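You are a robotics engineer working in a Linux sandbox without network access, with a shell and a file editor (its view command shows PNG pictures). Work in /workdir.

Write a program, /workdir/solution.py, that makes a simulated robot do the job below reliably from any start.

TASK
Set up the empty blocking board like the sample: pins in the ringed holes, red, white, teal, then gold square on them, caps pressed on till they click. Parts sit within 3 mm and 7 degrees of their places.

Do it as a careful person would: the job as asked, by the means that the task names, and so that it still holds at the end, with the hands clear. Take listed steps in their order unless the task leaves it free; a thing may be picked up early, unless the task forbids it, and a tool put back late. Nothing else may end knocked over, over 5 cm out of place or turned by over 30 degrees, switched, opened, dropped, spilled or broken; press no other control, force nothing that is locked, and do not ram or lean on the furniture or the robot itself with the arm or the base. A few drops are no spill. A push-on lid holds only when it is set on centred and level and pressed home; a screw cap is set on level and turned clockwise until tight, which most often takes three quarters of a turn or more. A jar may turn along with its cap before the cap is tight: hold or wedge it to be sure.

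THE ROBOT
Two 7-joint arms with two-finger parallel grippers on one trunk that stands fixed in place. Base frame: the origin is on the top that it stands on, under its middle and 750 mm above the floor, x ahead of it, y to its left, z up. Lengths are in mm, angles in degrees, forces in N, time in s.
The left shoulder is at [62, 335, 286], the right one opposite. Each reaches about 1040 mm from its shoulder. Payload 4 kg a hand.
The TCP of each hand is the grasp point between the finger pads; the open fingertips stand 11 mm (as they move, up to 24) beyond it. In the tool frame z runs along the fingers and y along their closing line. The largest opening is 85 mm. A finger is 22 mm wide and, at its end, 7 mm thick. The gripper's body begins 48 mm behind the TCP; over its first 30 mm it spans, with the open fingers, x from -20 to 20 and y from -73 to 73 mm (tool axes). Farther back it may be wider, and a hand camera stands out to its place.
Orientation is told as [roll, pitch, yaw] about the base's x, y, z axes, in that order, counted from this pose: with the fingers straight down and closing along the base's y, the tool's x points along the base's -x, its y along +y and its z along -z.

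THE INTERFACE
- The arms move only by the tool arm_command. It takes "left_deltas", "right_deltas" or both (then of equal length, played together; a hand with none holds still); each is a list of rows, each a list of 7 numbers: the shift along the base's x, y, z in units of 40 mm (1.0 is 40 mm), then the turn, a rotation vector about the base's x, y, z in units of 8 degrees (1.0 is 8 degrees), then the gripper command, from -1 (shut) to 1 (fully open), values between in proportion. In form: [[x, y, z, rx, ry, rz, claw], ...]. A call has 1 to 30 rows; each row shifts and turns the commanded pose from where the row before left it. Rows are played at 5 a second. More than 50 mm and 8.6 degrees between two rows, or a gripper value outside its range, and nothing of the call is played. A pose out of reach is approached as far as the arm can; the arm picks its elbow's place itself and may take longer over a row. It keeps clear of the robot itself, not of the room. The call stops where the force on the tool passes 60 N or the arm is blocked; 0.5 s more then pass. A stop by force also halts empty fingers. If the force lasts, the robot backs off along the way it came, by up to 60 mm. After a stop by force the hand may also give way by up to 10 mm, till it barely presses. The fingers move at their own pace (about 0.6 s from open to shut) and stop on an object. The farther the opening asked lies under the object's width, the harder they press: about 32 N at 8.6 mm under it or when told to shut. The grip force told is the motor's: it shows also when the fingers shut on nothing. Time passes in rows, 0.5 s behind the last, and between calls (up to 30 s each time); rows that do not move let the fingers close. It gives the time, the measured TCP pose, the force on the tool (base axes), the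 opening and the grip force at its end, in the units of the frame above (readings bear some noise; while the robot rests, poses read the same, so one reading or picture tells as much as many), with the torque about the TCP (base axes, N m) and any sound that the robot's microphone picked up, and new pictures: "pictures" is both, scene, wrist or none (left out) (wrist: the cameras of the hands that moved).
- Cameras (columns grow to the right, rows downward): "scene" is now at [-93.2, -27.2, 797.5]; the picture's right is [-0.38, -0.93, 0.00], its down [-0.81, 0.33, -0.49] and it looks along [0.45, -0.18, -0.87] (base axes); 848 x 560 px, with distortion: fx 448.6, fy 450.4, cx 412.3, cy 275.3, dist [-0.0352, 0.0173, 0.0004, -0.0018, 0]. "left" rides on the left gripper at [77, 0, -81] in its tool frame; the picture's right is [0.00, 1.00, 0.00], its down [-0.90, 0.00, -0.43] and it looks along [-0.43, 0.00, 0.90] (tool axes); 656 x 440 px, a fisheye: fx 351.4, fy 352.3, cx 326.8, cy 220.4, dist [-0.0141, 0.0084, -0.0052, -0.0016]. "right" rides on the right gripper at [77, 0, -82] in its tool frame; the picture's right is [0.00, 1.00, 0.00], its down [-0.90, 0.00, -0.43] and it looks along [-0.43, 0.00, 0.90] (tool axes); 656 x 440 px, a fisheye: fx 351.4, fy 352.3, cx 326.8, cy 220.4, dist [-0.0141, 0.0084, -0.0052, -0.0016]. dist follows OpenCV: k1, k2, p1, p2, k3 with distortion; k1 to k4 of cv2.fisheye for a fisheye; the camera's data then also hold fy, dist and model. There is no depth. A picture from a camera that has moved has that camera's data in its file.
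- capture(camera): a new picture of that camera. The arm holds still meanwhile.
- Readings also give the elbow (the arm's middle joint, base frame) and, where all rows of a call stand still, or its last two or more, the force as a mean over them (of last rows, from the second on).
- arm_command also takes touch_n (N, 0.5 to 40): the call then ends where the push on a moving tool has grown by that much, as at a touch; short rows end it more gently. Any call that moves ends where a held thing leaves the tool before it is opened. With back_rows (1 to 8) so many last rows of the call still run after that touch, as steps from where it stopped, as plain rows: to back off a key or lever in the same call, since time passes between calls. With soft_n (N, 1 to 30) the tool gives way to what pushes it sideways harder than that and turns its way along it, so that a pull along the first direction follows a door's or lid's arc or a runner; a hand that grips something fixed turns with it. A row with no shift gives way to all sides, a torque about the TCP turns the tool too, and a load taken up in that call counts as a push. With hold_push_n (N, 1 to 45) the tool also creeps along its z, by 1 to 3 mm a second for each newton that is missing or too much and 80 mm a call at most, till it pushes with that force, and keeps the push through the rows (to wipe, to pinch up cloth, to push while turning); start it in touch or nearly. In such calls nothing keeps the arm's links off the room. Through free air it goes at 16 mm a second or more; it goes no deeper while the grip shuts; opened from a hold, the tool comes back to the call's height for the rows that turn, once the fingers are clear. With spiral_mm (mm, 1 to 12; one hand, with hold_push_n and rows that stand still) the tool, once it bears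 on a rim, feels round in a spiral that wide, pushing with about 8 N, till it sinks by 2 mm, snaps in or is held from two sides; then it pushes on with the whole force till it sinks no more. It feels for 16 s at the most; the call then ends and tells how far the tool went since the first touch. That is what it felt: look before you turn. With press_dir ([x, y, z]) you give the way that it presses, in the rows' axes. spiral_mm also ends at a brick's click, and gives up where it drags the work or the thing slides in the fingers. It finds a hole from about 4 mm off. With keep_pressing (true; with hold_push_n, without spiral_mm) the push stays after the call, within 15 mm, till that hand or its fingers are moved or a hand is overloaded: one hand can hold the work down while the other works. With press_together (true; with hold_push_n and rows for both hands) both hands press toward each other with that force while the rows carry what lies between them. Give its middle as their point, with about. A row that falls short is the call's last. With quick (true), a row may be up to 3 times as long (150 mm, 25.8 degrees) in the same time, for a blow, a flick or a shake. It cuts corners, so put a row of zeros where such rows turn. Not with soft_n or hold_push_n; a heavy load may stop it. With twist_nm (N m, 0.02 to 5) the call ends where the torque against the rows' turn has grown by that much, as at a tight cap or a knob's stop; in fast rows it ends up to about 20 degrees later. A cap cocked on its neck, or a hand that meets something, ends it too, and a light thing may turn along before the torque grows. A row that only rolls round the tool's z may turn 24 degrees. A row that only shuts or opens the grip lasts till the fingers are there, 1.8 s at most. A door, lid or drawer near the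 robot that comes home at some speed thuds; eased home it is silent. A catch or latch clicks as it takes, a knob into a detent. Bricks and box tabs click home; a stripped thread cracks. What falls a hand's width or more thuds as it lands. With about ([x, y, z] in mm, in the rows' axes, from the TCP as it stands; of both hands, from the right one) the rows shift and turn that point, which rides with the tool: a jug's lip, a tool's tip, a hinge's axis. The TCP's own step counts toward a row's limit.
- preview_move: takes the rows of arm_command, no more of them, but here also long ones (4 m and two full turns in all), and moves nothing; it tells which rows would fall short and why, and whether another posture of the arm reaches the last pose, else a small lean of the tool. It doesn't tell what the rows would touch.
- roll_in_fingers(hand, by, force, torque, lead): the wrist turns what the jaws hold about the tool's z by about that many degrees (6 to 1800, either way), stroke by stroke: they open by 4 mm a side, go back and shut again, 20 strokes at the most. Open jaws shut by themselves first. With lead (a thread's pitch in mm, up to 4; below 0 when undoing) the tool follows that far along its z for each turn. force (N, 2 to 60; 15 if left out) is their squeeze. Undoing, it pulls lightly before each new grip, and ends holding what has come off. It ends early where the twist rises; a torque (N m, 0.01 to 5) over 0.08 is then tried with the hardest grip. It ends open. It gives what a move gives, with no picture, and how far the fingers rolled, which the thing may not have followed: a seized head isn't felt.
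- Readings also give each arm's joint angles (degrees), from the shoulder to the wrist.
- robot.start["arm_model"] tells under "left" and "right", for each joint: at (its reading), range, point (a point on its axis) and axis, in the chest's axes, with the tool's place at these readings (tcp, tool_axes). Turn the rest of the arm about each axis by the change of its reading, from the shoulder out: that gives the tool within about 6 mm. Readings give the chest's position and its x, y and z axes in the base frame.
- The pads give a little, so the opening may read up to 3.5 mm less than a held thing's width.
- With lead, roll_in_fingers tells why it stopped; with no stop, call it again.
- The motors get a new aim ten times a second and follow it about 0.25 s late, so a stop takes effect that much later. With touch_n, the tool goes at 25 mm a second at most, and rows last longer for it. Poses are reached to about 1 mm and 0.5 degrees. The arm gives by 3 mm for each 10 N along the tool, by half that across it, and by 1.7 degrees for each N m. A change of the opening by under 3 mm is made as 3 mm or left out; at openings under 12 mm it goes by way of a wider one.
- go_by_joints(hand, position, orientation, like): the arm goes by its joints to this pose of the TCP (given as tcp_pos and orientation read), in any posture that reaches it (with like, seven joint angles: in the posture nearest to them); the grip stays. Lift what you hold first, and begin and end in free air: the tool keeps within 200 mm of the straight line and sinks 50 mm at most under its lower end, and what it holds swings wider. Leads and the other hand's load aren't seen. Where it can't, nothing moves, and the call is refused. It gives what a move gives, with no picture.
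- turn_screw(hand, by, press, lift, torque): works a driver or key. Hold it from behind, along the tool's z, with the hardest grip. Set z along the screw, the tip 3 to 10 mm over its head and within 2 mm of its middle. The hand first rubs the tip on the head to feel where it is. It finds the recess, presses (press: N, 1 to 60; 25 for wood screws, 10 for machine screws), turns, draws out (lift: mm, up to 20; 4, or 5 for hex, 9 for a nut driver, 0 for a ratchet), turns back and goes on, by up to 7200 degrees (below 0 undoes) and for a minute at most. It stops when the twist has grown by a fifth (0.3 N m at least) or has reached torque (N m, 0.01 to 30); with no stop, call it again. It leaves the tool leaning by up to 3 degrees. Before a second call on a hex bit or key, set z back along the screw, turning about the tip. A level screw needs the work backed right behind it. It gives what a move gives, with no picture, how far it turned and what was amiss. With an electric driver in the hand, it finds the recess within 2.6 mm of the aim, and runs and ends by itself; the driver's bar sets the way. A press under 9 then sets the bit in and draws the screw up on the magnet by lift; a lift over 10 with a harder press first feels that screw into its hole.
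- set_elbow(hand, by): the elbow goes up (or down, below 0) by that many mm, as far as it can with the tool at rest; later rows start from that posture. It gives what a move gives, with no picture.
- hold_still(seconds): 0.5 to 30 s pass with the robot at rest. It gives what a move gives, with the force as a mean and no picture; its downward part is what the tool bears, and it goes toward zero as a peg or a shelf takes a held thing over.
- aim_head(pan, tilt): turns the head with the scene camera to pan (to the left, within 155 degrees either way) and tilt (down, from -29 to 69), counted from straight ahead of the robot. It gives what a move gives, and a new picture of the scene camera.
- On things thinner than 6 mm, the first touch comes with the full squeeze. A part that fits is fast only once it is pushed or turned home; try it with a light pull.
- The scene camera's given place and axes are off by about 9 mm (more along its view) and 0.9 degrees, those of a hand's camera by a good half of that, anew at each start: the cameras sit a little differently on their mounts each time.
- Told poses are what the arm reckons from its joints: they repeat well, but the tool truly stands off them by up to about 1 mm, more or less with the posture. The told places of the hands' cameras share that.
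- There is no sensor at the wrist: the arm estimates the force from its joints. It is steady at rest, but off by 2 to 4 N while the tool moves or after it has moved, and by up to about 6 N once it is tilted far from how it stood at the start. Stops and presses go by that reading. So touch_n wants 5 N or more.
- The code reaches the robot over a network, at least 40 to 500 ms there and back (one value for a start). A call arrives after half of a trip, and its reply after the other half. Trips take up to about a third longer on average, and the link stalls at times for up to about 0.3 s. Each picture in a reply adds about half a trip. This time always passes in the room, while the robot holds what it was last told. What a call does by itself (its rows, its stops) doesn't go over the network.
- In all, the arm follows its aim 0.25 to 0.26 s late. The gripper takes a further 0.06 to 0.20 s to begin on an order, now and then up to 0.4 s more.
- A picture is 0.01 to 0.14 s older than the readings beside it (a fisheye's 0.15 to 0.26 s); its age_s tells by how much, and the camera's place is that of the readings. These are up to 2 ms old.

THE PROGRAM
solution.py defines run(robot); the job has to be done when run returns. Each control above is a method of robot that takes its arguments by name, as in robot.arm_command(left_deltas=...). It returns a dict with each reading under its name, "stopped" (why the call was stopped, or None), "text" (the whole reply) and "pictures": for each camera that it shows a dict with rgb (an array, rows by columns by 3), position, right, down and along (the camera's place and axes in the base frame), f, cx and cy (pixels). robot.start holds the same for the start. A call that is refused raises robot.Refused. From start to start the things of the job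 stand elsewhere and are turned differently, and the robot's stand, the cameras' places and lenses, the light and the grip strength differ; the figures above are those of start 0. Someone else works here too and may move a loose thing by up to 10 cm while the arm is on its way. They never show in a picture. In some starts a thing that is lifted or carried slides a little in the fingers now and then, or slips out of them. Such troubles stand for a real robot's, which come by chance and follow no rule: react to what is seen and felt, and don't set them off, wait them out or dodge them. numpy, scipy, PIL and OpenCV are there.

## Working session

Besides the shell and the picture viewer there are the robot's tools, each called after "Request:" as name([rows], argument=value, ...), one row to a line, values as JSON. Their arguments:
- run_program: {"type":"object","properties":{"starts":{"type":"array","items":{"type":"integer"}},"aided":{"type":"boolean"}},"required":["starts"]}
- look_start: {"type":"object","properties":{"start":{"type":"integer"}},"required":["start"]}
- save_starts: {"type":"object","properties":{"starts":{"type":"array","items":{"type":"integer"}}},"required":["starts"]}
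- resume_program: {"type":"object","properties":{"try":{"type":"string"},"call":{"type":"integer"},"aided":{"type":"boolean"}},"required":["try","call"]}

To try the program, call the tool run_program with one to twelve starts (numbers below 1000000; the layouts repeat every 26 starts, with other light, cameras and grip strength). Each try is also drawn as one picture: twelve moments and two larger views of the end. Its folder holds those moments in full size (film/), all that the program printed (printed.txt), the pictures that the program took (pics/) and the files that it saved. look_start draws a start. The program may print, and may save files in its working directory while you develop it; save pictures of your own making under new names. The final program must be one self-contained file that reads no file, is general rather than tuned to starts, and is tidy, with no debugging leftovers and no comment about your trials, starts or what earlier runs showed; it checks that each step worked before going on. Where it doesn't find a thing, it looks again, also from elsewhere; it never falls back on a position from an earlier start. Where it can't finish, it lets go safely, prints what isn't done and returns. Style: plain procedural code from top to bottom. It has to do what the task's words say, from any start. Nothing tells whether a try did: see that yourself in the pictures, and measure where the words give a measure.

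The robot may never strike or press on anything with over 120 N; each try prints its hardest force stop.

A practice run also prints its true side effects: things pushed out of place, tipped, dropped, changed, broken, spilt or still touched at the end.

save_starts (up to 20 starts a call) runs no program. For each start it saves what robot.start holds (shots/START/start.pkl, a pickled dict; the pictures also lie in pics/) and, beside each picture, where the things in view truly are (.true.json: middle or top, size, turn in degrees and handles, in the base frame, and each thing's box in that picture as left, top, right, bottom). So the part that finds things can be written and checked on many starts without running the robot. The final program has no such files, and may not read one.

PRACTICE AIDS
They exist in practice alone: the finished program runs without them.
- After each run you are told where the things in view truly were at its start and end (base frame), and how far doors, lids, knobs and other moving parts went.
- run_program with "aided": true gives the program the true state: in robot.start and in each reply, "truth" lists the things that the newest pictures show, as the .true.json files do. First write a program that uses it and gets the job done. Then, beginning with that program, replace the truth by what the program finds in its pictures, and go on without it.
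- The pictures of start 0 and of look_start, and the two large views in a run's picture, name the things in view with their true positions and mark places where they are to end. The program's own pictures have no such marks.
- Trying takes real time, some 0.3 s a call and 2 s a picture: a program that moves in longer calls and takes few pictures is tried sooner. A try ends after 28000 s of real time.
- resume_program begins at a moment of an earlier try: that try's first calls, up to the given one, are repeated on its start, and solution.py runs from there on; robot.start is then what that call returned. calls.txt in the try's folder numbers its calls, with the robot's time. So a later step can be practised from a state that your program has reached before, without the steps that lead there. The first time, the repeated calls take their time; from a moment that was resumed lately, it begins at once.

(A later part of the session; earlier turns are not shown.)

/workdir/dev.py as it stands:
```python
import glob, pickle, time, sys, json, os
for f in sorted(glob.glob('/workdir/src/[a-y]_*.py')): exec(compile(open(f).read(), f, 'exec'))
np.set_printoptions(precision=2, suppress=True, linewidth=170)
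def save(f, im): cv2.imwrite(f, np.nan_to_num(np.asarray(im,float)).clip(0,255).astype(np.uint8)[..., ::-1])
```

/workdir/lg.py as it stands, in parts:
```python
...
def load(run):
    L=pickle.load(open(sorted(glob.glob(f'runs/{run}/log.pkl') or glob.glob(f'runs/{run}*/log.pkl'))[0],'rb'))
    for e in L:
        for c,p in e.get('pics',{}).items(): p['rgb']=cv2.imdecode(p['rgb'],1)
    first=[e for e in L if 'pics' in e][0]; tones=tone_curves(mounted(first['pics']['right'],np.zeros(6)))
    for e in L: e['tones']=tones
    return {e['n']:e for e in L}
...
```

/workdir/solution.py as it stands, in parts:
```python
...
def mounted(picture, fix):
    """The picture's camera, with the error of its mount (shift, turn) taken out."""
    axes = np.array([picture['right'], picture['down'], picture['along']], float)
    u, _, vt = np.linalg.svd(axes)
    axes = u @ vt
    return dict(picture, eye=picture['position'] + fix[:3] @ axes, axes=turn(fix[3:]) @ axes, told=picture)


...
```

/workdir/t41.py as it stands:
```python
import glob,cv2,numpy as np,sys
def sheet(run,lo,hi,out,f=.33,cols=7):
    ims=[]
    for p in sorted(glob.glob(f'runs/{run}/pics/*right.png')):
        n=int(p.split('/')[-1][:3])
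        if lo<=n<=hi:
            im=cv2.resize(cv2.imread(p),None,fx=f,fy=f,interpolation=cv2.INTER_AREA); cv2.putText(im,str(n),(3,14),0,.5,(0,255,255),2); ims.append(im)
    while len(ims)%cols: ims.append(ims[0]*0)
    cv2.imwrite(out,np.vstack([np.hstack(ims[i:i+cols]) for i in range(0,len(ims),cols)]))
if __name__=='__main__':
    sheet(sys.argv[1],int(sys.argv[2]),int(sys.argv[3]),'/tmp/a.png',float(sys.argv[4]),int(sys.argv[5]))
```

Request:
run_program(starts=[813,814,815,816,817,818,819,820,821,822,823,824])

```text
start 813: the program ran to its end; ended at 761 s after 510 calls; force stops 0; side effects: none; picture: runs/047_start813/film.png
truly, at the start (base frame, mm): blocking board middle [395.0, -221.0, 11.0], turned -17.0 degrees; blocking pin middle [469.0, -50.0, 36.0], turned 49.0 degrees; blocking pin middle [498.0, -16.0, 36.0], turned 49.0 degrees; blocking pin middle [528.0, 18.0, 36.0], turned 49.0 degrees; blocking pin middle [558.0, 51.0, 36.0], turned 49.0 degrees; granny square middle [208.0, -401.0, 19.0], turned 60.0 degrees; granny square middle [331.0, -368.0, 19.0], turned 60.0 degrees; granny square middle [286.0, -446.0, 19.0], turned 60.0 degrees; granny square middle [253.0, -323.0, 19.0], turned 60.0 degrees; pin cap middle [479.0, -151.0, 7.0], turned 82.0 degrees; pin cap middle [615.0, -161.0, 7.0], turned 171.0 degrees; pin cap middle [657.0, -84.0, 7.0], turned -119.0 degrees; pin cap middle [529.0, -86.0, 7.0], turned -62.0 degrees; pin rack middle [513.0, 1.0, 10.0], turned 49.0 degrees; rubber stamp middle [382.0, 28.0, 39.0], turned 45.0 degrees; kitchen scale tare button middle [559.0, 197.0, 19.0], slid to -0.0 (shut 0.0, open 2.0)
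truly, at the end (base frame, mm): blocking board middle [395.0, -221.0, 11.0], turned -17.0 degrees; blocking pin middle [407.0, -245.0, 38.0], turned 49.0 degrees; blocking pin middle [419.0, -209.0, 38.0], turned 64.0 degrees; blocking pin middle [371.0, -234.0, 38.0], turned 82.0 degrees; blocking pin middle [382.0, -198.0, 38.0], turned 48.0 degrees; granny square middle [394.0, -221.0, 25.0], turned -16.0 degrees; granny square middle [394.0, -221.0, 31.0], turned -18.0 degrees; granny square middle [394.0, -222.0, 37.0], turned 73.0 degrees; granny square middle [394.0, -221.0, 43.0], turned -17.0 degrees; pin cap middle [407.0, -245.0, 70.0], turned 131.0 degrees; pin cap middle [382.0, -198.0, 69.0], turned 98.0 degrees; pin cap middle [371.0, -234.0, 69.0], turned 95.0 degrees; pin cap middle [419.0, -209.0, 69.0], turned 100.0 degrees; zero key middle [260.0, -72.0, 25.0], slid to -0.0 (shut 0.0, open 2.0); count key middle [232.0, -100.0, 25.0], slid to -0.0 (shut 0.0, open 2.0); row counter middle [233.0, -78.0, 12.0], turned 45.0 degrees
truly, parts that move: kitchen scale tare button slides from 0 (shut) to 2 (open) mm: -0 at the start, -0 to -0 on the way, -0 at the end; press lever turns from 0 (shut) to 65 (open) degrees: -0 at the start, -0 to -0 on the way, -0 at the end; zero key slides from 0 (shut) to 2 (open) mm: -0 at the start, -0 to -0 on the way, -0 at the end; count key slides from 0 (shut) to 2 (open) mm: -0 at the start, -0 to -0 on the way, -0 at the end
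Trying again: the cap no longer lies there.
Done: the board is set up like the sample.

start 814: the program ran to its end; ended at 854 s after 465 calls; force stops 0; side effects: none; picture: runs/047_start814/film.png
truly, at the start (base frame, mm): blocking board middle [356.0, -164.0, 11.0], turned 48.0 degrees; blocking pin middle [452.0, -92.0, 36.0], turned 39.0 degrees; blocking pin middle [487.0, -64.0, 36.0], turned 39.0 degrees; blocking pin middle [522.0, -36.0, 36.0], turned 39.0 degrees; blocking pin middle [557.0, -8.0, 36.0], turned 39.0 degrees; granny square middle [192.0, -323.0, 19.0], turned 23.0 degrees; granny square middle [310.0, -372.0, 19.0], turned 23.0 degrees; granny square middle [227.0, -406.0, 19.0], turned 23.0 degrees; granny square middle [275.0, -289.0, 19.0], turned 23.0 degrees; pin cap middle [418.0, -348.0, 7.0], turned -80.0 degrees; pin cap middle [626.0, -169.0, 7.0], turned -130.0 degrees; pin cap middle [630.0, -1.0, 7.0], turned -54.0 degrees; pin cap middle [471.0, -256.0, 7.0], turned 46.0 degrees; pin rack middle [504.0, -50.0, 10.0], turned 39.0 degrees; rubber stamp middle [382.0, 28.0, 39.0], turned 45.0 degrees; kitchen scale tare button middle [559.0, 197.0, 19.0], slid to -0.0 (shut 0.0, open 2.0)
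truly, at the end (base frame, mm): blocking board middle [356.0, -164.0, 11.0], turned 48.0 degrees; blocking pin middle [358.0, -191.0, 38.0], turned 38.0 degrees; blocking pin middle [329.0, -165.0, 38.0], turned 39.0 degrees; blocking pin middle [355.0, -137.0, 38.0], turned 39.0 degrees; granny square middle [356.0, -164.0, 25.0], turned 139.0 degrees; granny square middle [355.0, -164.0, 31.0], turned 48.0 degrees; granny square middle [356.0, -164.0, 37.0], turned 49.0 degrees; granny square middle [356.0, -164.0, 43.0], turned 48.0 degrees; pin cap middle [383.0, -162.0, 69.0], turned 146.0 degrees; pin cap middle [329.0, -165.0, 69.0], turned 155.0 degrees; pin cap middle [355.0, -137.0, 70.0], turned 143.0 degrees; pin cap middle [358.0, -191.0, 69.0], turned 113.0 degrees; zero key middle [260.0, -72.0, 25.0], slid to -0.0 (shut 0.0, open 2.0); count key middle [232.0, -100.0, 25.0], slid to -0.0 (shut 0.0, open 2.0); row counter middle [233.0, -78.0, 12.0], turned 45.0 degrees; rubber stamp middle [382.0, 28.0, 39.0], turned 45.0 degrees
truly, parts that move: kitchen scale tare button slides from 0 (shut) to 2 (open) mm: -0 at the start, -0 to -0 on the way, -0 at the end; zero key slides from 0 (shut) to 2 (open) mm: -0 at the start, -0 to -0 on the way, -0 at the end; count key slides from 0 (shut) to 2 (open) mm: -0 at the start, -0 to -0 on the way, -0 at the end; press lever turns from 0 (shut) to 65 (open) degrees: -0 at the start, -0 to -0 on the way, -0 at the end
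Done: the board is set up like the sample.

start 815: the program ran to its end; ended at 758 s after 473 calls; force stops 0; side effects: none; picture: runs/047_start815/film.png
truly, at the start (base frame, mm): blocking board middle [356.0, -158.0, 11.0], turned 96.0 degrees; blocking pin middle [506.0, -59.0, 36.0], turned 49.0 degrees; blocking pin middle [536.0, -25.0, 36.0], turned 49.0 degrees; blocking pin middle [566.0, 9.0, 36.0], turned 49.0 degrees; blocking pin middle [596.0, 43.0, 36.0], turned 49.0 degrees; granny square middle [187.0, -344.0, 19.0], turned 66.0 degrees; granny square middle [306.0, -299.0, 19.0], turned 66.0 degrees; granny square middle [269.0, -381.0, 19.0], turned 66.0 degrees; granny square middle [224.0, -262.0, 19.0], turned 66.0 degrees; pin cap middle [602.0, -160.0, 7.0], turned 3.0 degrees; pin cap middle [655.0, 103.0, 7.0], turned 122.0 degrees; pin cap middle [462.0, 60.0, 7.0], turned -82.0 degrees; pin cap middle [438.0, -236.0, 7.0], turned -34.0 degrees; pin rack middle [551.0, -8.0, 10.0], turned 49.0 degrees; rubber stamp middle [382.0, 28.0, 39.0], turned 45.0 degrees; kitchen scale tare button middle [559.0, 197.0, 19.0], slid to -0.0 (shut 0.0, open 2.0)
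truly, at the end (base frame, mm): blocking board middle [356.0, -158.0, 11.0], turned 96.0 degrees; blocking pin middle [377.0, -175.0, 38.0], turned 49.0 degrees; blocking pin middle [339.0, -179.0, 38.0], turned 49.0 degrees; blocking pin middle [373.0, -138.0, 38.0], turned 49.0 degrees; blocking pin middle [335.0, -142.0, 38.0], turned 49.0 degrees; granny square middle [356.0, -159.0, 25.0], turned 6.0 degrees; granny square middle [356.0, -159.0, 31.0], turned 6.0 degrees; granny square middle [356.0, -159.0, 37.0], turned 5.0 degrees; granny square middle [356.0, -158.0, 43.0], turned 5.0 degrees; pin cap middle [339.0, -179.0, 69.0], turned 149.0 degrees; pin cap middle [335.0, -142.0, 70.0], turned 152.0 degrees; pin cap middle [373.0, -138.0, 69.0], turned 147.0 degrees; pin cap middle [377.0, -175.0, 69.0], turned 145.0 degrees; zero key middle [260.0, -72.0, 25.0], slid to -0.0 (shut 0.0, open 2.0); count key middle [232.0, -100.0, 25.0], slid to -0.0 (shut 0.0, open 2.0); row counter middle [233.0, -78.0, 12.0], turned 45.0 degrees
truly, parts that move: kitchen scale tare button slides from 0 (shut) to 2 (open) mm: -0 at the start, -0 to -0 on the way, -0 at the end; press lever turns from 0 (shut) to 65 (open) degrees: -0 at the start, -0 to -0 on the way, -0 at the end; zero key slides from 0 (shut) to 2 (open) mm: -0 at the start, -0 to -0 on the way, -0 at the end; count key slides from 0 (shut) to 2 (open) mm: -0 at the start, -0 to -0 on the way, -0 at the end
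Done: the board is set up like the sample.

start 816: the program ran to its end; ended at 696 s after 497 calls; force stops 0; side effects: none; picture: runs/047_start816/film.png
truly, at the start (base frame, mm): blocking board middle [406.0, -210.0, 11.0], turned 136.0 degrees; blocking pin middle [477.0, -78.0, 36.0], turned 53.0 degrees; blocking pin middle [504.0, -42.0, 36.0], turned 53.0 degrees; blocking pin middle [531.0, -6.0, 36.0], turned 53.0 degrees; blocking pin middle [558.0, 30.0, 36.0], turned 53.0 degrees; granny square middle [219.0, -365.0, 19.0], turned 65.0 degrees; granny square middle [339.0, -321.0, 19.0], turned 65.0 degrees; granny square middle [301.0, -403.0, 19.0], turned 65.0 degrees; granny square middle [257.0, -283.0, 19.0], turned 65.0 degrees; pin cap middle [482.0, 46.0, 7.0], turned 58.0 degrees; pin cap middle [634.0, -25.0, 7.0], turned 60.0 degrees; pin cap middle [468.0, -148.0, 7.0], turned -81.0 degrees; pin cap middle [671.0, 62.0, 7.0], turned -14.0 degrees; rubber stamp middle [382.0, 28.0, 39.0], turned 45.0 degrees; pin rack middle [518.0, -24.0, 10.0], turned 53.0 degrees; kitchen scale middle [460.0, 219.0, 9.0], turned 45.0 degrees
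truly, at the end (base frame, mm): blocking board middle [406.0, -210.0, 11.0], turned 136.0 degrees; blocking pin middle [433.0, -210.0, 38.0], turned 55.0 degrees; blocking pin middle [406.0, -237.0, 38.0], turned 54.0 degrees; blocking pin middle [406.0, -183.0, 38.0], turned 53.0 degrees; blocking pin middle [379.0, -210.0, 38.0], turned 54.0 degrees; granny square middle [406.0, -210.0, 25.0], turned 46.0 degrees; granny square middle [406.0, -210.0, 31.0], turned 46.0 degrees; granny square middle [406.0, -211.0, 37.0], turned 136.0 degrees; granny square middle [406.0, -210.0, 43.0], turned 135.0 degrees; pin cap middle [433.0, -210.0, 69.0], turned 138.0 degrees; pin cap middle [379.0, -210.0, 69.0], turned 101.0 degrees; pin cap middle [406.0, -237.0, 69.0], turned 147.0 degrees; pin cap middle [406.0, -183.0, 69.0], turned 135.0 degrees; zero key middle [260.0, -72.0, 25.0], slid to -0.0 (shut 0.0, open 2.0); count key middle [232.0, -100.0, 25.0], slid to -0.0 (shut 0.0, open 2.0); drying stand middle [279.0, -343.0, 8.0], turned 65.0 degrees
truly, parts that move: press lever turns from 0 (shut) to 65 (open) degrees: -0 at the start, -0 to -0 on the way, -0 at the end; zero key slides from 0 (shut) to 2 (open) mm: -0 at the start, -0 to -0 on the way, -0 at the end; count key slides from 0 (shut) to 2 (open) mm: -0 at the start, -0 to -0 on the way, -0 at the end; kitchen scale tare button slides from 0 (shut) to 2 (open) mm: -0 at the start, -0 to -0 on the way, -0 at the end
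Trying again: the cap no longer lies there.
Done: the board is set up like the sample.

start 817: the program ran to its end; ended at 714 s after 482 calls; force stops 0; side effects: none; picture: runs/047_start817/film.png
truly, at the start (base frame, mm): blocking board middle [449.0, -255.0, 11.0], turned 65.0 degrees; blocking pin middle [490.0, -109.0, 36.0], turned 50.0 degrees; blocking pin middle [518.0, -75.0, 36.0], turned 50.0 degrees; blocking pin middle [547.0, -40.0, 36.0], turned 50.0 degrees; blocking pin middle [576.0, -6.0, 36.0], turned 50.0 degrees; granny square middle [230.0, -375.0, 19.0], turned 45.0 degrees; granny square middle [358.0, -376.0, 19.0], turned 45.0 degrees; granny square middle [294.0, -439.0, 19.0], turned 45.0 degrees; granny square middle [294.0, -312.0, 19.0], turned 45.0 degrees; pin cap middle [232.0, -176.0, 7.0], turned -85.0 degrees; pin cap middle [643.0, 91.0, 7.0], turned 146.0 degrees; pin cap middle [340.0, -154.0, 7.0], turned -55.0 degrees; pin cap middle [557.0, -226.0, 7.0], turned 130.0 degrees; rubber stamp middle [382.0, 28.0, 39.0], turned 45.0 degrees; zero key middle [260.0, -72.0, 25.0], slid to -0.0 (shut 0.0, open 2.0); count key middle [232.0, -100.0, 25.0], slid to -0.0 (shut 0.0, open 2.0)
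truly, at the end (base frame, mm): blocking board middle [449.0, -255.0, 11.0], turned 65.0 degrees; blocking pin middle [458.0, -280.0, 38.0], turned 51.0 degrees; blocking pin middle [474.0, -246.0, 38.0], turned 51.0 degrees; blocking pin middle [424.0, -265.0, 38.0], turned 51.0 degrees; blocking pin middle [440.0, -230.0, 38.0], turned 51.0 degrees; granny square middle [449.0, -255.0, 25.0], turned -24.0 degrees; granny square middle [449.0, -255.0, 31.0], turned 65.0 degrees; granny square middle [449.0, -255.0, 37.0], turned -25.0 degrees; granny square middle [449.0, -255.0, 43.0], turned -25.0 degrees; pin cap middle [424.0, -265.0, 70.0], turned 129.0 degrees; pin cap middle [440.0, -230.0, 69.0], turned 95.0 degrees; pin cap middle [474.0, -246.0, 69.0], turned 130.0 degrees; pin cap middle [458.0, -280.0, 69.0], turned 98.0 degrees; pin rack middle [533.0, -57.0, 10.0], turned 50.0 degrees; drying stand middle [294.0, -376.0, 8.0], turned 45.0 degrees; zero key middle [260.0, -72.0, 25.0], slid to -0.0 (shut 0.0, open 2.0)
truly, parts that move: zero key slides from 0 (shut) to 2 (open) mm: -0 at the start, -0 to -0 on the way, -0 at the end; count key slides from 0 (shut) to 2 (open) mm: -0 at the start, -0 to -0 on the way, -0 at the end; kitchen scale tare button slides from 0 (shut) to 2 (open) mm: -0 at the start, -0 to -0 on the way, -0 at the end
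Trying again: the cap is upside down.
Done: the board is set up like the sample.

start 818: the program ran to its end; ended at 743 s after 473 calls; force stops 0; side effects: none; picture: runs/047_start818/film.png
truly, at the start (base frame, mm): blocking board middle [356.0, -184.0, 11.0], turned 158.0 degrees; blocking pin middle [500.0, -102.0, 36.0], turned 43.0 degrees; blocking pin middle [533.0, -71.0, 36.0], turned 43.0 degrees; blocking pin middle [566.0, -41.0, 36.0], turned 43.0 degrees; blocking pin middle [599.0, -10.0, 36.0], turned 43.0 degrees; granny square middle [193.0, -337.0, 19.0], turned 42.0 degrees; granny square middle [320.0, -343.0, 19.0], turned 42.0 degrees; granny square middle [253.0, -403.0, 19.0], turned 42.0 degrees; granny square middle [259.0, -276.0, 19.0], turned 42.0 degrees; pin cap middle [457.0, -266.0, 7.0], turned -95.0 degrees; pin cap middle [597.0, -195.0, 7.0], turned -72.0 degrees; pin cap middle [365.0, -54.0, 7.0], turned -169.0 degrees; pin cap middle [447.0, 69.0, 7.0], turned -38.0 degrees; rubber stamp middle [382.0, 28.0, 39.0], turned 45.0 degrees; pin rack middle [549.0, -56.0, 10.0], turned 43.0 degrees; kitchen scale middle [460.0, 219.0, 9.0], turned 45.0 degrees
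truly, at the end (base frame, mm): blocking board middle [356.0, -184.0, 11.0], turned 158.0 degrees; blocking pin middle [367.0, -209.0, 38.0], turned 42.0 degrees; blocking pin middle [381.0, -174.0, 38.0], turned 43.0 degrees; blocking pin middle [332.0, -195.0, 38.0], turned 42.0 degrees; blocking pin middle [346.0, -160.0, 38.0], turned 41.0 degrees; granny square middle [357.0, -184.0, 25.0], turned 67.0 degrees; granny square middle [357.0, -184.0, 31.0], turned 157.0 degrees; granny square middle [357.0, -185.0, 37.0], turned 157.0 degrees; granny square middle [356.0, -184.0, 43.0], turned 157.0 degrees; pin cap middle [367.0, -209.0, 70.0], turned 112.0 degrees; pin cap middle [332.0, -195.0, 69.0], turned 108.0 degrees; pin cap middle [381.0, -174.0, 70.0], turned 104.0 degrees; pin cap middle [346.0, -160.0, 69.0], turned 106.0 degrees; zero key middle [260.0, -72.0, 25.0], slid to -0.0 (shut 0.0, open 2.0); count key middle [232.0, -100.0, 25.0], slid to -0.0 (shut 0.0, open 2.0); row counter middle [233.0, -78.0, 12.0], turned 45.0 degrees
truly, parts that move: zero key slides from 0 (shut) to 2 (open) mm: -0 at the start, -0 to -0 on the way, -0 at the end; count key slides from 0 (shut) to 2 (open) mm: -0 at the start, -0 to -0 on the way, -0 at the end; kitchen scale tare button slides from 0 (shut) to 2 (open) mm: -0 at the start, -0 to -0 on the way, -0 at the end; press lever turns from 0 (shut) to 65 (open) degrees: -0 at the start, -0 to -0 on the way, -0 at the end
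Done: the board is set up like the sample.

start 819: the program ran to its end; ended at 707 s after 471 calls; force stops 0; side effects: none; picture: runs/047_start819/film.png
truly, at the start (base frame, mm): blocking board middle [444.0, -227.0, 11.0], turned -41.0 degrees; blocking pin middle [459.0, -41.0, 36.0], turned 35.0 degrees; blocking pin middle [496.0, -15.0, 36.0], turned 35.0 degrees; blocking pin middle [533.0, 12.0, 36.0], turned 35.0 degrees; blocking pin middle [569.0, 38.0, 36.0], turned 35.0 degrees; granny square middle [212.0, -347.0, 19.0], turned 74.0 degrees; granny square middle [323.0, -286.0, 19.0], turned 74.0 degrees; granny square middle [298.0, -372.0, 19.0], turned 74.0 degrees; granny square middle [237.0, -261.0, 19.0], turned 74.0 degrees; pin cap middle [584.0, -105.0, 7.0], turned 105.0 degrees; pin cap middle [355.0, -166.0, 7.0], turned 66.0 degrees; pin cap middle [709.0, 19.0, 7.0], turned 0.0 degrees; pin cap middle [612.0, -60.0, 7.0], turned -166.0 degrees; pin rack middle [514.0, -1.0, 10.0], turned 35.0 degrees; rubber stamp middle [382.0, 28.0, 39.0], turned 45.0 degrees; kitchen scale tare button middle [559.0, 197.0, 19.0], slid to -0.0 (shut 0.0, open 2.0)
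truly, at the end (base frame, mm): blocking board middle [445.0, -227.0, 11.0], turned -41.0 degrees; blocking pin middle [447.0, -254.0, 38.0], turned 35.0 degrees; blocking pin middle [472.0, -225.0, 38.0], turned 36.0 degrees; blocking pin middle [418.0, -229.0, 38.0], turned 35.0 degrees; blocking pin middle [443.0, -200.0, 38.0], turned 36.0 degrees; granny square middle [445.0, -227.0, 25.0], turned 49.0 degrees; granny square middle [445.0, -227.0, 31.0], turned 140.0 degrees; granny square middle [445.0, -227.0, 37.0], turned 139.0 degrees; granny square middle [445.0, -226.0, 43.0], turned 139.0 degrees; pin cap middle [472.0, -225.0, 69.0], turned 133.0 degrees; pin cap middle [447.0, -253.0, 70.0], turned 135.0 degrees; pin cap middle [443.0, -200.0, 69.0], turned 146.0 degrees; pin cap middle [418.0, -229.0, 69.0], turned 94.0 degrees; drying stand middle [267.0, -316.0, 8.0], turned 74.0 degrees; zero key middle [260.0, -72.0, 25.0], slid to -0.0 (shut 0.0, open 2.0); pin rack middle [514.0, -2.0, 10.0], turned 35.0 degrees
truly, parts that move: kitchen scale tare button slides from 0 (shut) to 2 (open) mm: -0 at the start, -0 to -0 on the way, -0 at the end; press lever turns from 0 (shut) to 65 (open) degrees: -0 at the start, -0 to -0 on the way, -0 at the end; zero key slides from 0 (shut) to 2 (open) mm: -0 at the start, -0 to -0 on the way, -0 at the end; count key slides from 0 (shut) to 2 (open) mm: -0 at the start, -0 to -0 on the way, -0 at the end
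Done: the board is set up like the sample.

start 820: the program ran to its end; ended at 723 s after 464 calls; force stops 0; side effects: none; picture: runs/047_start820/film.png
truly, at the start (base frame, mm): blocking board middle [387.0, -139.0, 11.0], turned -47.0 degrees; blocking pin middle [475.0, -22.0, 36.0], turned 41.0 degrees; blocking pin middle [509.0, 7.0, 36.0], turned 41.0 degrees; blocking pin middle [542.0, 37.0, 36.0], turned 41.0 degrees; blocking pin middle [576.0, 67.0, 36.0], turned 41.0 degrees; granny square middle [186.0, -360.0, 19.0], turned 49.0 degrees; granny square middle [313.0, -352.0, 19.0], turned 49.0 degrees; granny square middle [254.0, -419.0, 19.0], turned 49.0 degrees; granny square middle [246.0, -292.0, 19.0], turned 49.0 degrees; pin cap middle [573.0, -74.0, 7.0], turned -174.0 degrees; pin cap middle [514.0, -140.0, 7.0], turned -107.0 degrees; pin cap middle [552.0, -164.0, 7.0], turned -107.0 degrees; pin cap middle [431.0, -259.0, 7.0], turned -36.0 degrees; pin rack middle [525.0, 22.0, 10.0], turned 41.0 degrees; kitchen scale tare button middle [559.0, 197.0, 19.0], slid to -0.0 (shut 0.0, open 2.0); rubber stamp middle [382.0, 28.0, 39.0], turned 45.0 degrees
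truly, at the end (base frame, mm): blocking board middle [388.0, -139.0, 11.0], turned -47.0 degrees; blocking pin middle [387.0, -166.0, 38.0], turned 52.0 degrees; blocking pin middle [415.0, -140.0, 38.0], turned 41.0 degrees; blocking pin middle [361.0, -139.0, 38.0], turned 41.0 degrees; blocking pin middle [389.0, -113.0, 38.0], turned 41.0 degrees; granny square middle [388.0, -140.0, 25.0], turned 43.0 degrees; granny square middle [388.0, -139.0, 31.0], turned 43.0 degrees; granny square middle [388.0, -140.0, 37.0], turned 43.0 degrees; granny square middle [388.0, -140.0, 43.0], turned 43.0 degrees; pin cap middle [389.0, -113.0, 69.0], turned 114.0 degrees; pin cap middle [415.0, -140.0, 69.0], turned 146.0 degrees; pin cap middle [361.0, -139.0, 69.0], turned 152.0 degrees; pin cap middle [387.0, -166.0, 69.0], turned 154.0 degrees; zero key middle [260.0, -72.0, 25.0], slid to -0.0 (shut 0.0, open 2.0); count key middle [232.0, -100.0, 25.0], slid to -0.0 (shut 0.0, open 2.0); rubber stamp middle [382.0, 28.0, 39.0], turned 45.0 degrees
truly, parts that move: kitchen scale tare button slides from 0 (shut) to 2 (open) mm: -0 at the start, -0 to -0 on the way, -0 at the end; press lever turns from 0 (shut) to 65 (open) degrees: -0 at the start, -0 to -0 on the way, -0 at the end; zero key slides from 0 (shut) to 2 (open) mm: -0 at the start, -0 to -0 on the way, -0 at the end; count key slides from 0 (shut) to 2 (open) mm: -0 at the start, -0 to -0 on the way, -0 at the end
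Done: the board is set up like the sample.

start 821: the program ran to its end; ended at 779 s after 502 calls; force stops 0; side effects: none; picture: runs/047_start821/film.png
truly, at the start (base frame, mm): blocking board middle [394.0, -153.0, 11.0], turned -18.0 degrees; blocking pin middle [538.0, -73.0, 36.0], turned 49.0 degrees; blocking pin middle [567.0, -39.0, 36.0], turned 49.0 degrees; blocking pin middle [597.0, -5.0, 36.0], turned 49.0 degrees; blocking pin middle [627.0, 28.0, 36.0], turned 49.0 degrees; granny square middle [241.0, -367.0, 19.0], turned 52.0 degrees; granny square middle [367.0, -351.0, 19.0], turned 52.0 degrees; granny square middle [312.0, -422.0, 19.0], turned 52.0 degrees; granny square middle [296.0, -296.0, 19.0], turned 52.0 degrees; pin cap middle [439.0, -306.0, 7.0], turned 107.0 degrees; pin cap middle [444.0, -17.0, 7.0], turned 9.0 degrees; pin cap middle [639.0, -71.0, 7.0], turned -3.0 degrees; pin cap middle [498.0, -114.0, 7.0], turned 1.0 degrees; drying stand middle [304.0, -359.0, 8.0], turned 52.0 degrees; pin rack middle [582.0, -22.0, 10.0], turned 49.0 degrees; rubber stamp middle [382.0, 28.0, 39.0], turned 45.0 degrees
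truly, at the end (base frame, mm): blocking board middle [395.0, -153.0, 11.0], turned -18.0 degrees; blocking pin middle [407.0, -177.0, 38.0], turned 15.0 degrees; blocking pin middle [419.0, -141.0, 38.0], turned 48.0 degrees; blocking pin middle [371.0, -165.0, 38.0], turned 23.0 degrees; blocking pin middle [383.0, -129.0, 38.0], turned 48.0 degrees; granny square middle [395.0, -152.0, 25.0], turned -18.0 degrees; granny square middle [395.0, -152.0, 31.0], turned -18.0 degrees; granny square middle [395.0, -153.0, 37.0], turned -17.0 degrees; granny square middle [395.0, -153.0, 43.0], turned -18.0 degrees; pin cap middle [371.0, -165.0, 69.0], turned 121.0 degrees; pin cap middle [419.0, -141.0, 69.0], turned 148.0 degrees; pin cap middle [383.0, -129.0, 69.0], turned 144.0 degrees; pin cap middle [407.0, -177.0, 69.0], turned 114.0 degrees; zero key middle [260.0, -72.0, 25.0], slid to -0.0 (shut 0.0, open 2.0); count key middle [232.0, -100.0, 25.0], slid to -0.0 (shut 0.0, open 2.0); rubber stamp middle [382.0, 28.0, 39.0], turned 45.0 degrees
truly, parts that move: press lever turns from 0 (shut) to 65 (open) degrees: -0 at the start, -0 to -0 on the way, -0 at the end; zero key slides from 0 (shut) to 2 (open) mm: -0 at the start, -0 to -0 on the way, -0 at the end; count key slides from 0 (shut) to 2 (open) mm: -0 at the start, -0 to -0 on the way, -0 at the end; kitchen scale tare button slides from 0 (shut) to 2 (open) mm: -0 at the start, -0 to -0 on the way, -0 at the end
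Trying again: the cap no longer lies there.
Done: the board is set up like the sample.

start 822: the program ran to its end; ended at 788 s after 467 calls; force stops 0; side effects: none; picture: runs/047_start822/film.png
truly, at the start (base frame, mm): blocking board middle [504.0, -214.0, 11.0], turned 24.0 degrees; blocking pin middle [484.0, -67.0, 36.0], turned 45.0 degrees; blocking pin middle [516.0, -35.0, 36.0], turned 45.0 degrees; blocking pin middle [547.0, -3.0, 36.0], turned 45.0 degrees; blocking pin middle [579.0, 29.0, 36.0], turned 45.0 degrees; granny square middle [253.0, -332.0, 19.0], turned 30.0 degrees; granny square middle [376.0, -364.0, 19.0], turned 30.0 degrees; granny square middle [299.0, -410.0, 19.0], turned 30.0 degrees; granny square middle [331.0, -287.0, 19.0], turned 30.0 degrees; pin cap middle [726.0, -58.0, 7.0], turned 171.0 degrees; pin cap middle [636.0, -37.0, 7.0], turned -5.0 degrees; pin cap middle [617.0, -158.0, 7.0], turned 92.0 degrees; pin cap middle [405.0, -266.0, 7.0], turned 76.0 degrees; pin rack middle [532.0, -19.0, 10.0], turned 45.0 degrees; rubber stamp middle [382.0, 28.0, 39.0], turned 45.0 degrees; kitchen scale tare button middle [559.0, 197.0, 19.0], slid to -0.0 (shut 0.0, open 2.0)
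truly, at the end (base frame, mm): blocking board middle [505.0, -214.0, 11.0], turned 24.0 degrees; blocking pin middle [530.0, -224.0, 38.0], turned 45.0 degrees; blocking pin middle [495.0, -239.0, 38.0], turned 45.0 degrees; blocking pin middle [515.0, -189.0, 38.0], turned 45.0 degrees; blocking pin middle [480.0, -204.0, 38.0], turned 45.0 degrees; granny square middle [505.0, -214.0, 25.0], turned 23.0 degrees; granny square middle [505.0, -214.0, 31.0], turned 24.0 degrees; granny square middle [504.0, -215.0, 37.0], turned -66.0 degrees; granny square middle [504.0, -214.0, 43.0], turned -66.0 degrees; pin cap middle [480.0, -204.0, 69.0], turned 133.0 degrees; pin cap middle [515.0, -189.0, 69.0], turned 98.0 degrees; pin cap middle [496.0, -239.0, 69.0], turned 132.0 degrees; pin cap middle [530.0, -224.0, 70.0], turned 132.0 degrees; pin rack middle [531.0, -19.0, 10.0], turned 45.0 degrees; drying stand middle [315.0, -348.0, 8.0], turned 30.0 degrees; rubber stamp middle [382.0, 28.0, 39.0], turned 45.0 degrees
truly, parts that move: kitchen scale tare button slides from 0 (shut) to 2 (open) mm: -0 at the start, -0 to -0 on the way, -0 at the end; zero key slides from 0 (shut) to 2 (open) mm: -0 at the start, -0 to -0 on the way, -0 at the end; count key slides from 0 (shut) to 2 (open) mm: -0 at the start, -0 to -0 on the way, -0 at the end; press lever turns from 0 (shut) to 65 (open) degrees: -0 at the start, -0 to -0 on the way, -0 at the end
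Done: the board is set up like the sample.

start 823: the program ran to its end; ended at 714 s after 471 calls; force stops 0; side effects: none; picture: runs/047_start823/film.png
truly, at the start (base frame, mm): blocking board middle [369.0, -174.0, 11.0], turned 52.0 degrees; blocking pin middle [492.0, -42.0, 36.0], turned 16.0 degrees; blocking pin middle [535.0, -29.0, 36.0], turned 16.0 degrees; blocking pin middle [578.0, -17.0, 36.0], turned 16.0 degrees; blocking pin middle [621.0, -4.0, 36.0], turned 16.0 degrees; granny square middle [197.0, -329.0, 19.0], turned 33.0 degrees; granny square middle [321.0, -355.0, 19.0], turned 33.0 degrees; granny square middle [245.0, -404.0, 19.0], turned 33.0 degrees; granny square middle [272.0, -280.0, 19.0], turned 33.0 degrees; pin cap middle [625.0, -144.0, 7.0], turned 96.0 degrees; pin cap middle [428.0, -280.0, 7.0], turned -170.0 degrees; pin cap middle [481.0, -267.0, 7.0], turned 174.0 degrees; pin cap middle [462.0, -137.0, 7.0], turned 89.0 degrees; pin rack middle [557.0, -23.0, 10.0], turned 16.0 degrees; drying stand middle [259.0, -342.0, 8.0], turned 33.0 degrees; rubber stamp middle [382.0, 28.0, 39.0], turned 45.0 degrees
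truly, at the end (base frame, mm): blocking board middle [369.0, -175.0, 11.0], turned 52.0 degrees; blocking pin middle [396.0, -171.0, 38.0], turned 16.0 degrees; blocking pin middle [343.0, -178.0, 38.0], turned 17.0 degrees; blocking pin middle [366.0, -148.0, 38.0], turned 16.0 degrees; granny square middle [369.0, -175.0, 25.0], turned 142.0 degrees; granny square middle [370.0, -175.0, 31.0], turned 52.0 degrees; granny square middle [370.0, -175.0, 37.0], turned 142.0 degrees; granny square middle [370.0, -175.0, 43.0], turned 53.0 degrees; pin cap middle [366.0, -148.0, 70.0], turned 145.0 degrees; pin cap middle [396.0, -171.0, 69.0], turned 105.0 degrees; pin cap middle [343.0, -178.0, 69.0], turned 113.0 degrees; pin cap middle [373.0, -201.0, 70.0], turned 129.0 degrees; zero key middle [260.0, -72.0, 25.0], slid to -0.0 (shut 0.0, open 2.0); count key middle [232.0, -100.0, 25.0], slid to -0.0 (shut 0.0, open 2.0); row counter middle [233.0, -78.0, 12.0], turned 45.0 degrees; rubber stamp middle [382.0, 28.0, 39.0], turned 45.0 degrees
truly, parts that move: press ram slides from 0 (shut) to 24 (open) mm: -0 at the start, -0 to -0 on the way, -0 at the end; zero key slides from 0 (shut) to 2 (open) mm: -0 at the start, -0 to -0 on the way, -0 at the end; count key slides from 0 (shut) to 2 (open) mm: -0 at the start, -0 to -0 on the way, -0 at the end; kitchen scale tare button slides from 0 (shut) to 2 (open) mm: -0 at the start, -0 to -0 on the way, -0 at the end; press lever turns from 0 (shut) to 65 (open) degrees: -0 at the start, -0 to -0 on the way, -0 at the end
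Done: the board is set up like the sample.

start 824: the program ran to its end; ended at 827 s after 470 calls; force stops 0; side effects: none; picture: runs/047_start824/film.png
truly, at the start (base frame, mm): blocking board middle [430.0, -234.0, 11.0], turned -97.0 degrees; blocking pin middle [539.0, -130.0, 36.0], turned 78.0 degrees; blocking pin middle [548.0, -86.0, 36.0], turned 78.0 degrees; blocking pin middle [558.0, -42.0, 36.0], turned 78.0 degrees; blocking pin middle [568.0, 2.0, 36.0], turned 78.0 degrees; granny square middle [204.0, -329.0, 19.0], turned 26.0 degrees; granny square middle [324.0, -371.0, 19.0], turned 26.0 degrees; granny square middle [243.0, -410.0, 19.0], turned 26.0 degrees; granny square middle [285.0, -290.0, 19.0], turned 26.0 degrees; pin cap middle [601.0, -164.0, 7.0], turned 110.0 degrees; pin cap middle [647.0, 94.0, 7.0], turned 149.0 degrees; pin cap middle [578.0, -205.0, 7.0], turned -106.0 degrees; pin cap middle [398.0, 93.0, 7.0], turned -116.0 degrees; kitchen scale tare button middle [559.0, 197.0, 19.0], slid to -0.0 (shut 0.0, open 2.0); pin rack middle [553.0, -64.0, 10.0], turned 78.0 degrees; rubber stamp middle [382.0, 28.0, 39.0], turned 45.0 degrees
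truly, at the end (base frame, mm): blocking board middle [430.0, -234.0, 11.0], turned -97.0 degrees; blocking pin middle [447.0, -255.0, 38.0], turned 76.0 degrees; blocking pin middle [451.0, -217.0, 38.0], turned 77.0 degrees; blocking pin middle [409.0, -251.0, 38.0], turned 77.0 degrees; blocking pin middle [413.0, -213.0, 38.0], turned 77.0 degrees; granny square middle [430.0, -235.0, 25.0], turned 83.0 degrees; granny square middle [430.0, -234.0, 31.0], turned -7.0 degrees; granny square middle [430.0, -234.0, 37.0], turned -7.0 degrees; granny square middle [430.0, -234.0, 43.0], turned -7.0 degrees; pin cap middle [409.0, -251.0, 69.0], turned 134.0 degrees; pin cap middle [413.0, -213.0, 69.0], turned 150.0 degrees; pin cap middle [447.0, -255.0, 69.0], turned 102.0 degrees; pin cap middle [451.0, -217.0, 69.0], turned 135.0 degrees; pin rack middle [553.0, -64.0, 10.0], turned 78.0 degrees; zero key middle [260.0, -72.0, 25.0], slid to -0.0 (shut 0.0, open 2.0); drying stand middle [264.0, -350.0, 8.0], turned 26.0 degrees
truly, parts that move: kitchen scale tare button slides from 0 (shut) to 2 (open) mm: -0 at the start, -0 to -0 on the way, -0 at the end; zero key slides from 0 (shut) to 2 (open) mm: -0 at the start, -0 to -0 on the way, -0 at the end; count key slides from 0 (shut) to 2 (open) mm: -0 at the start, -0 to -0 on the way, -0 at the end; press lever turns from 0 (shut) to 65 (open) degrees: -0 at the start, -0 to -0 on the way, -0 at the end
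Done: the board is set up like the sample.
```

```bash
cd /workdir && cmp solution.py runs/047_start813/solution.py && echo same && cat > t54.py <<'E'
from dev import *
import json
B={813:(395,-221),814:(356,-164),815:(356,-158),816:(406,-210),817:(449,-255),818:(356,-184),819:(445,-227),820:(388,-139),821:(395,-153),822:(505,-214),823:(369,-175),824:(430,-234)}
rows=[]
for s,b in B.items():
    fs=sorted(glob.glob(f'runs/047_start{s}/pics/*right.png'))
    seq=[]
    for f in fs:
        j=json.load(open(f[:-4]+'.json'))
        pos=np.array(j.get('position',j.get('pos')),float); ax=np.array([j['right'],j['down'],j['along']],float)
        q=(np.r_[b,32]-pos)@ax.T
        seq.append((f,q))
    # the check view after each square: the board lies straight ahead of the camera and near
    near=[(f,q) for f,q in seq if 0<q[2]<230 and abs(q[0])<12 and -5<q[1]<75]
    ims=[]; last=None
    for f,q in near:
        im=cv2.imread(f); r=np.hypot(*q[:2]); t=np.arctan2(r,q[2]); u,v=int(327+351*t*q[0]/r),int(220+351*t*q[1]/r)
        c=im[max(v-75,0):v+75,u-75:u+75]
        m=c[35:115,35:115].reshape(-1,3).mean(0); m=m/m.sum()
        if last is None or np.abs(m-last).sum()>.07 or f==near[-1][0]:
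            c=cv2.resize(c,(130,130)); cv2.putText(c,f'{s}:{f.split("/")[-1][:3]}',(2,11),0,.4,(0,255,255),1); ims.append(c)
        last=m
    ims=ims[-6:]
    while len(ims)<6: ims.insert(0,ims[-1]*0)
    rows.append(np.hstack(ims))
cv2.imwrite('/tmp/b.png',np.hstack([np.vstack(rows[:6]),np.vstack(rows[6:])]))
E
python t54.py; ls runs/047_start817/pics/*right.png | wc -l; python t41.py 047_start817 295 540 0.3 8
```

```text
same
77
```

View /tmp/b.png

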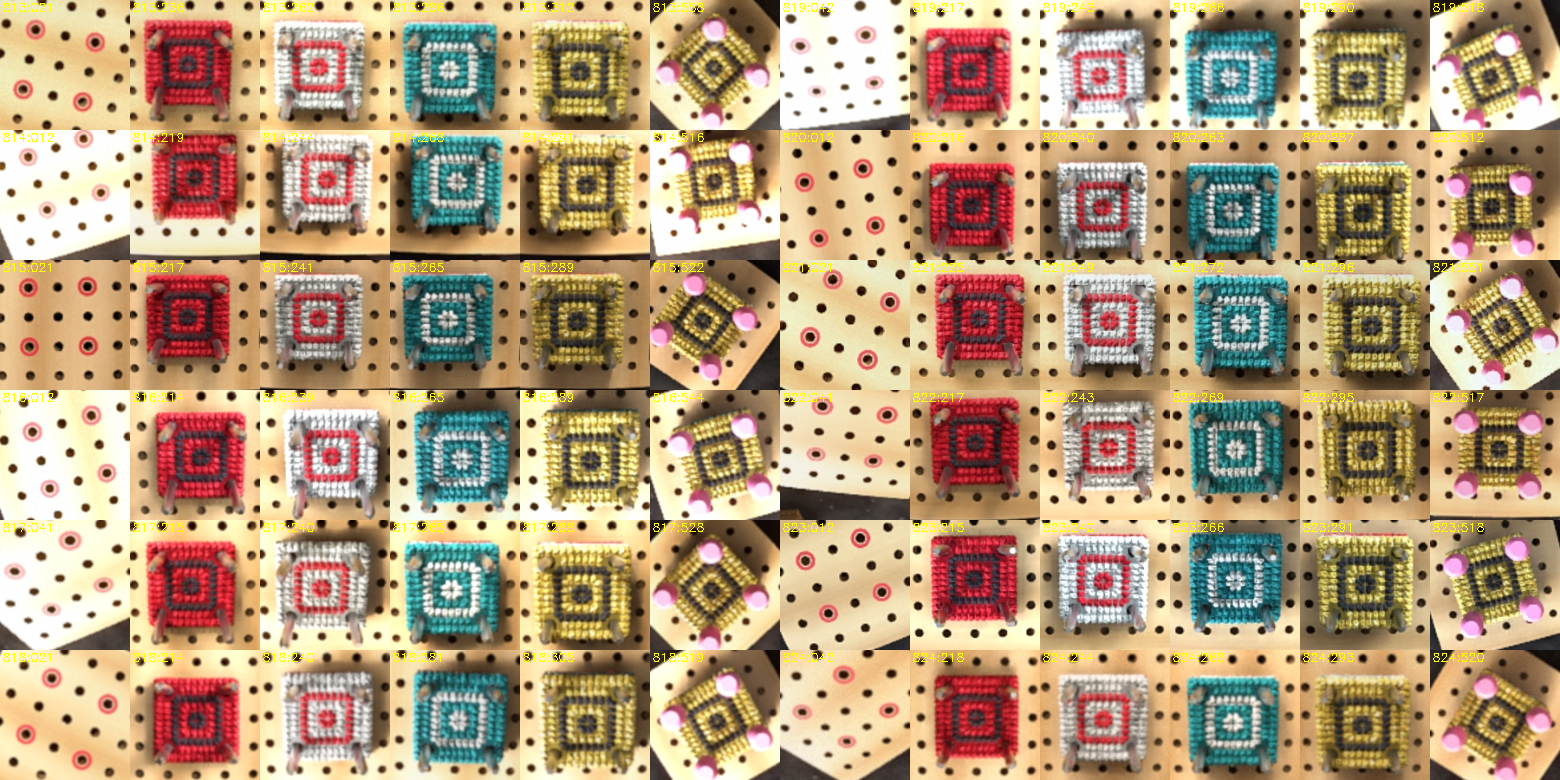

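View /tmp/a.png

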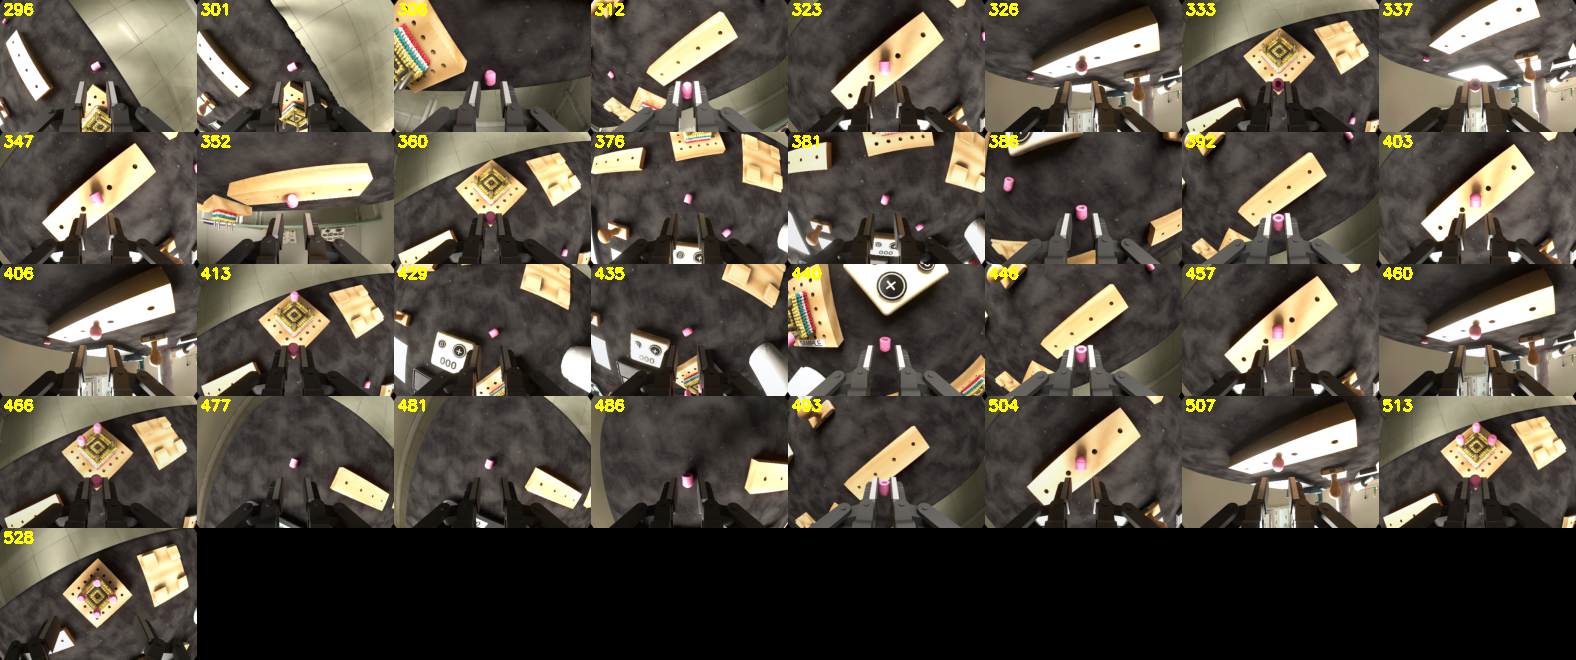

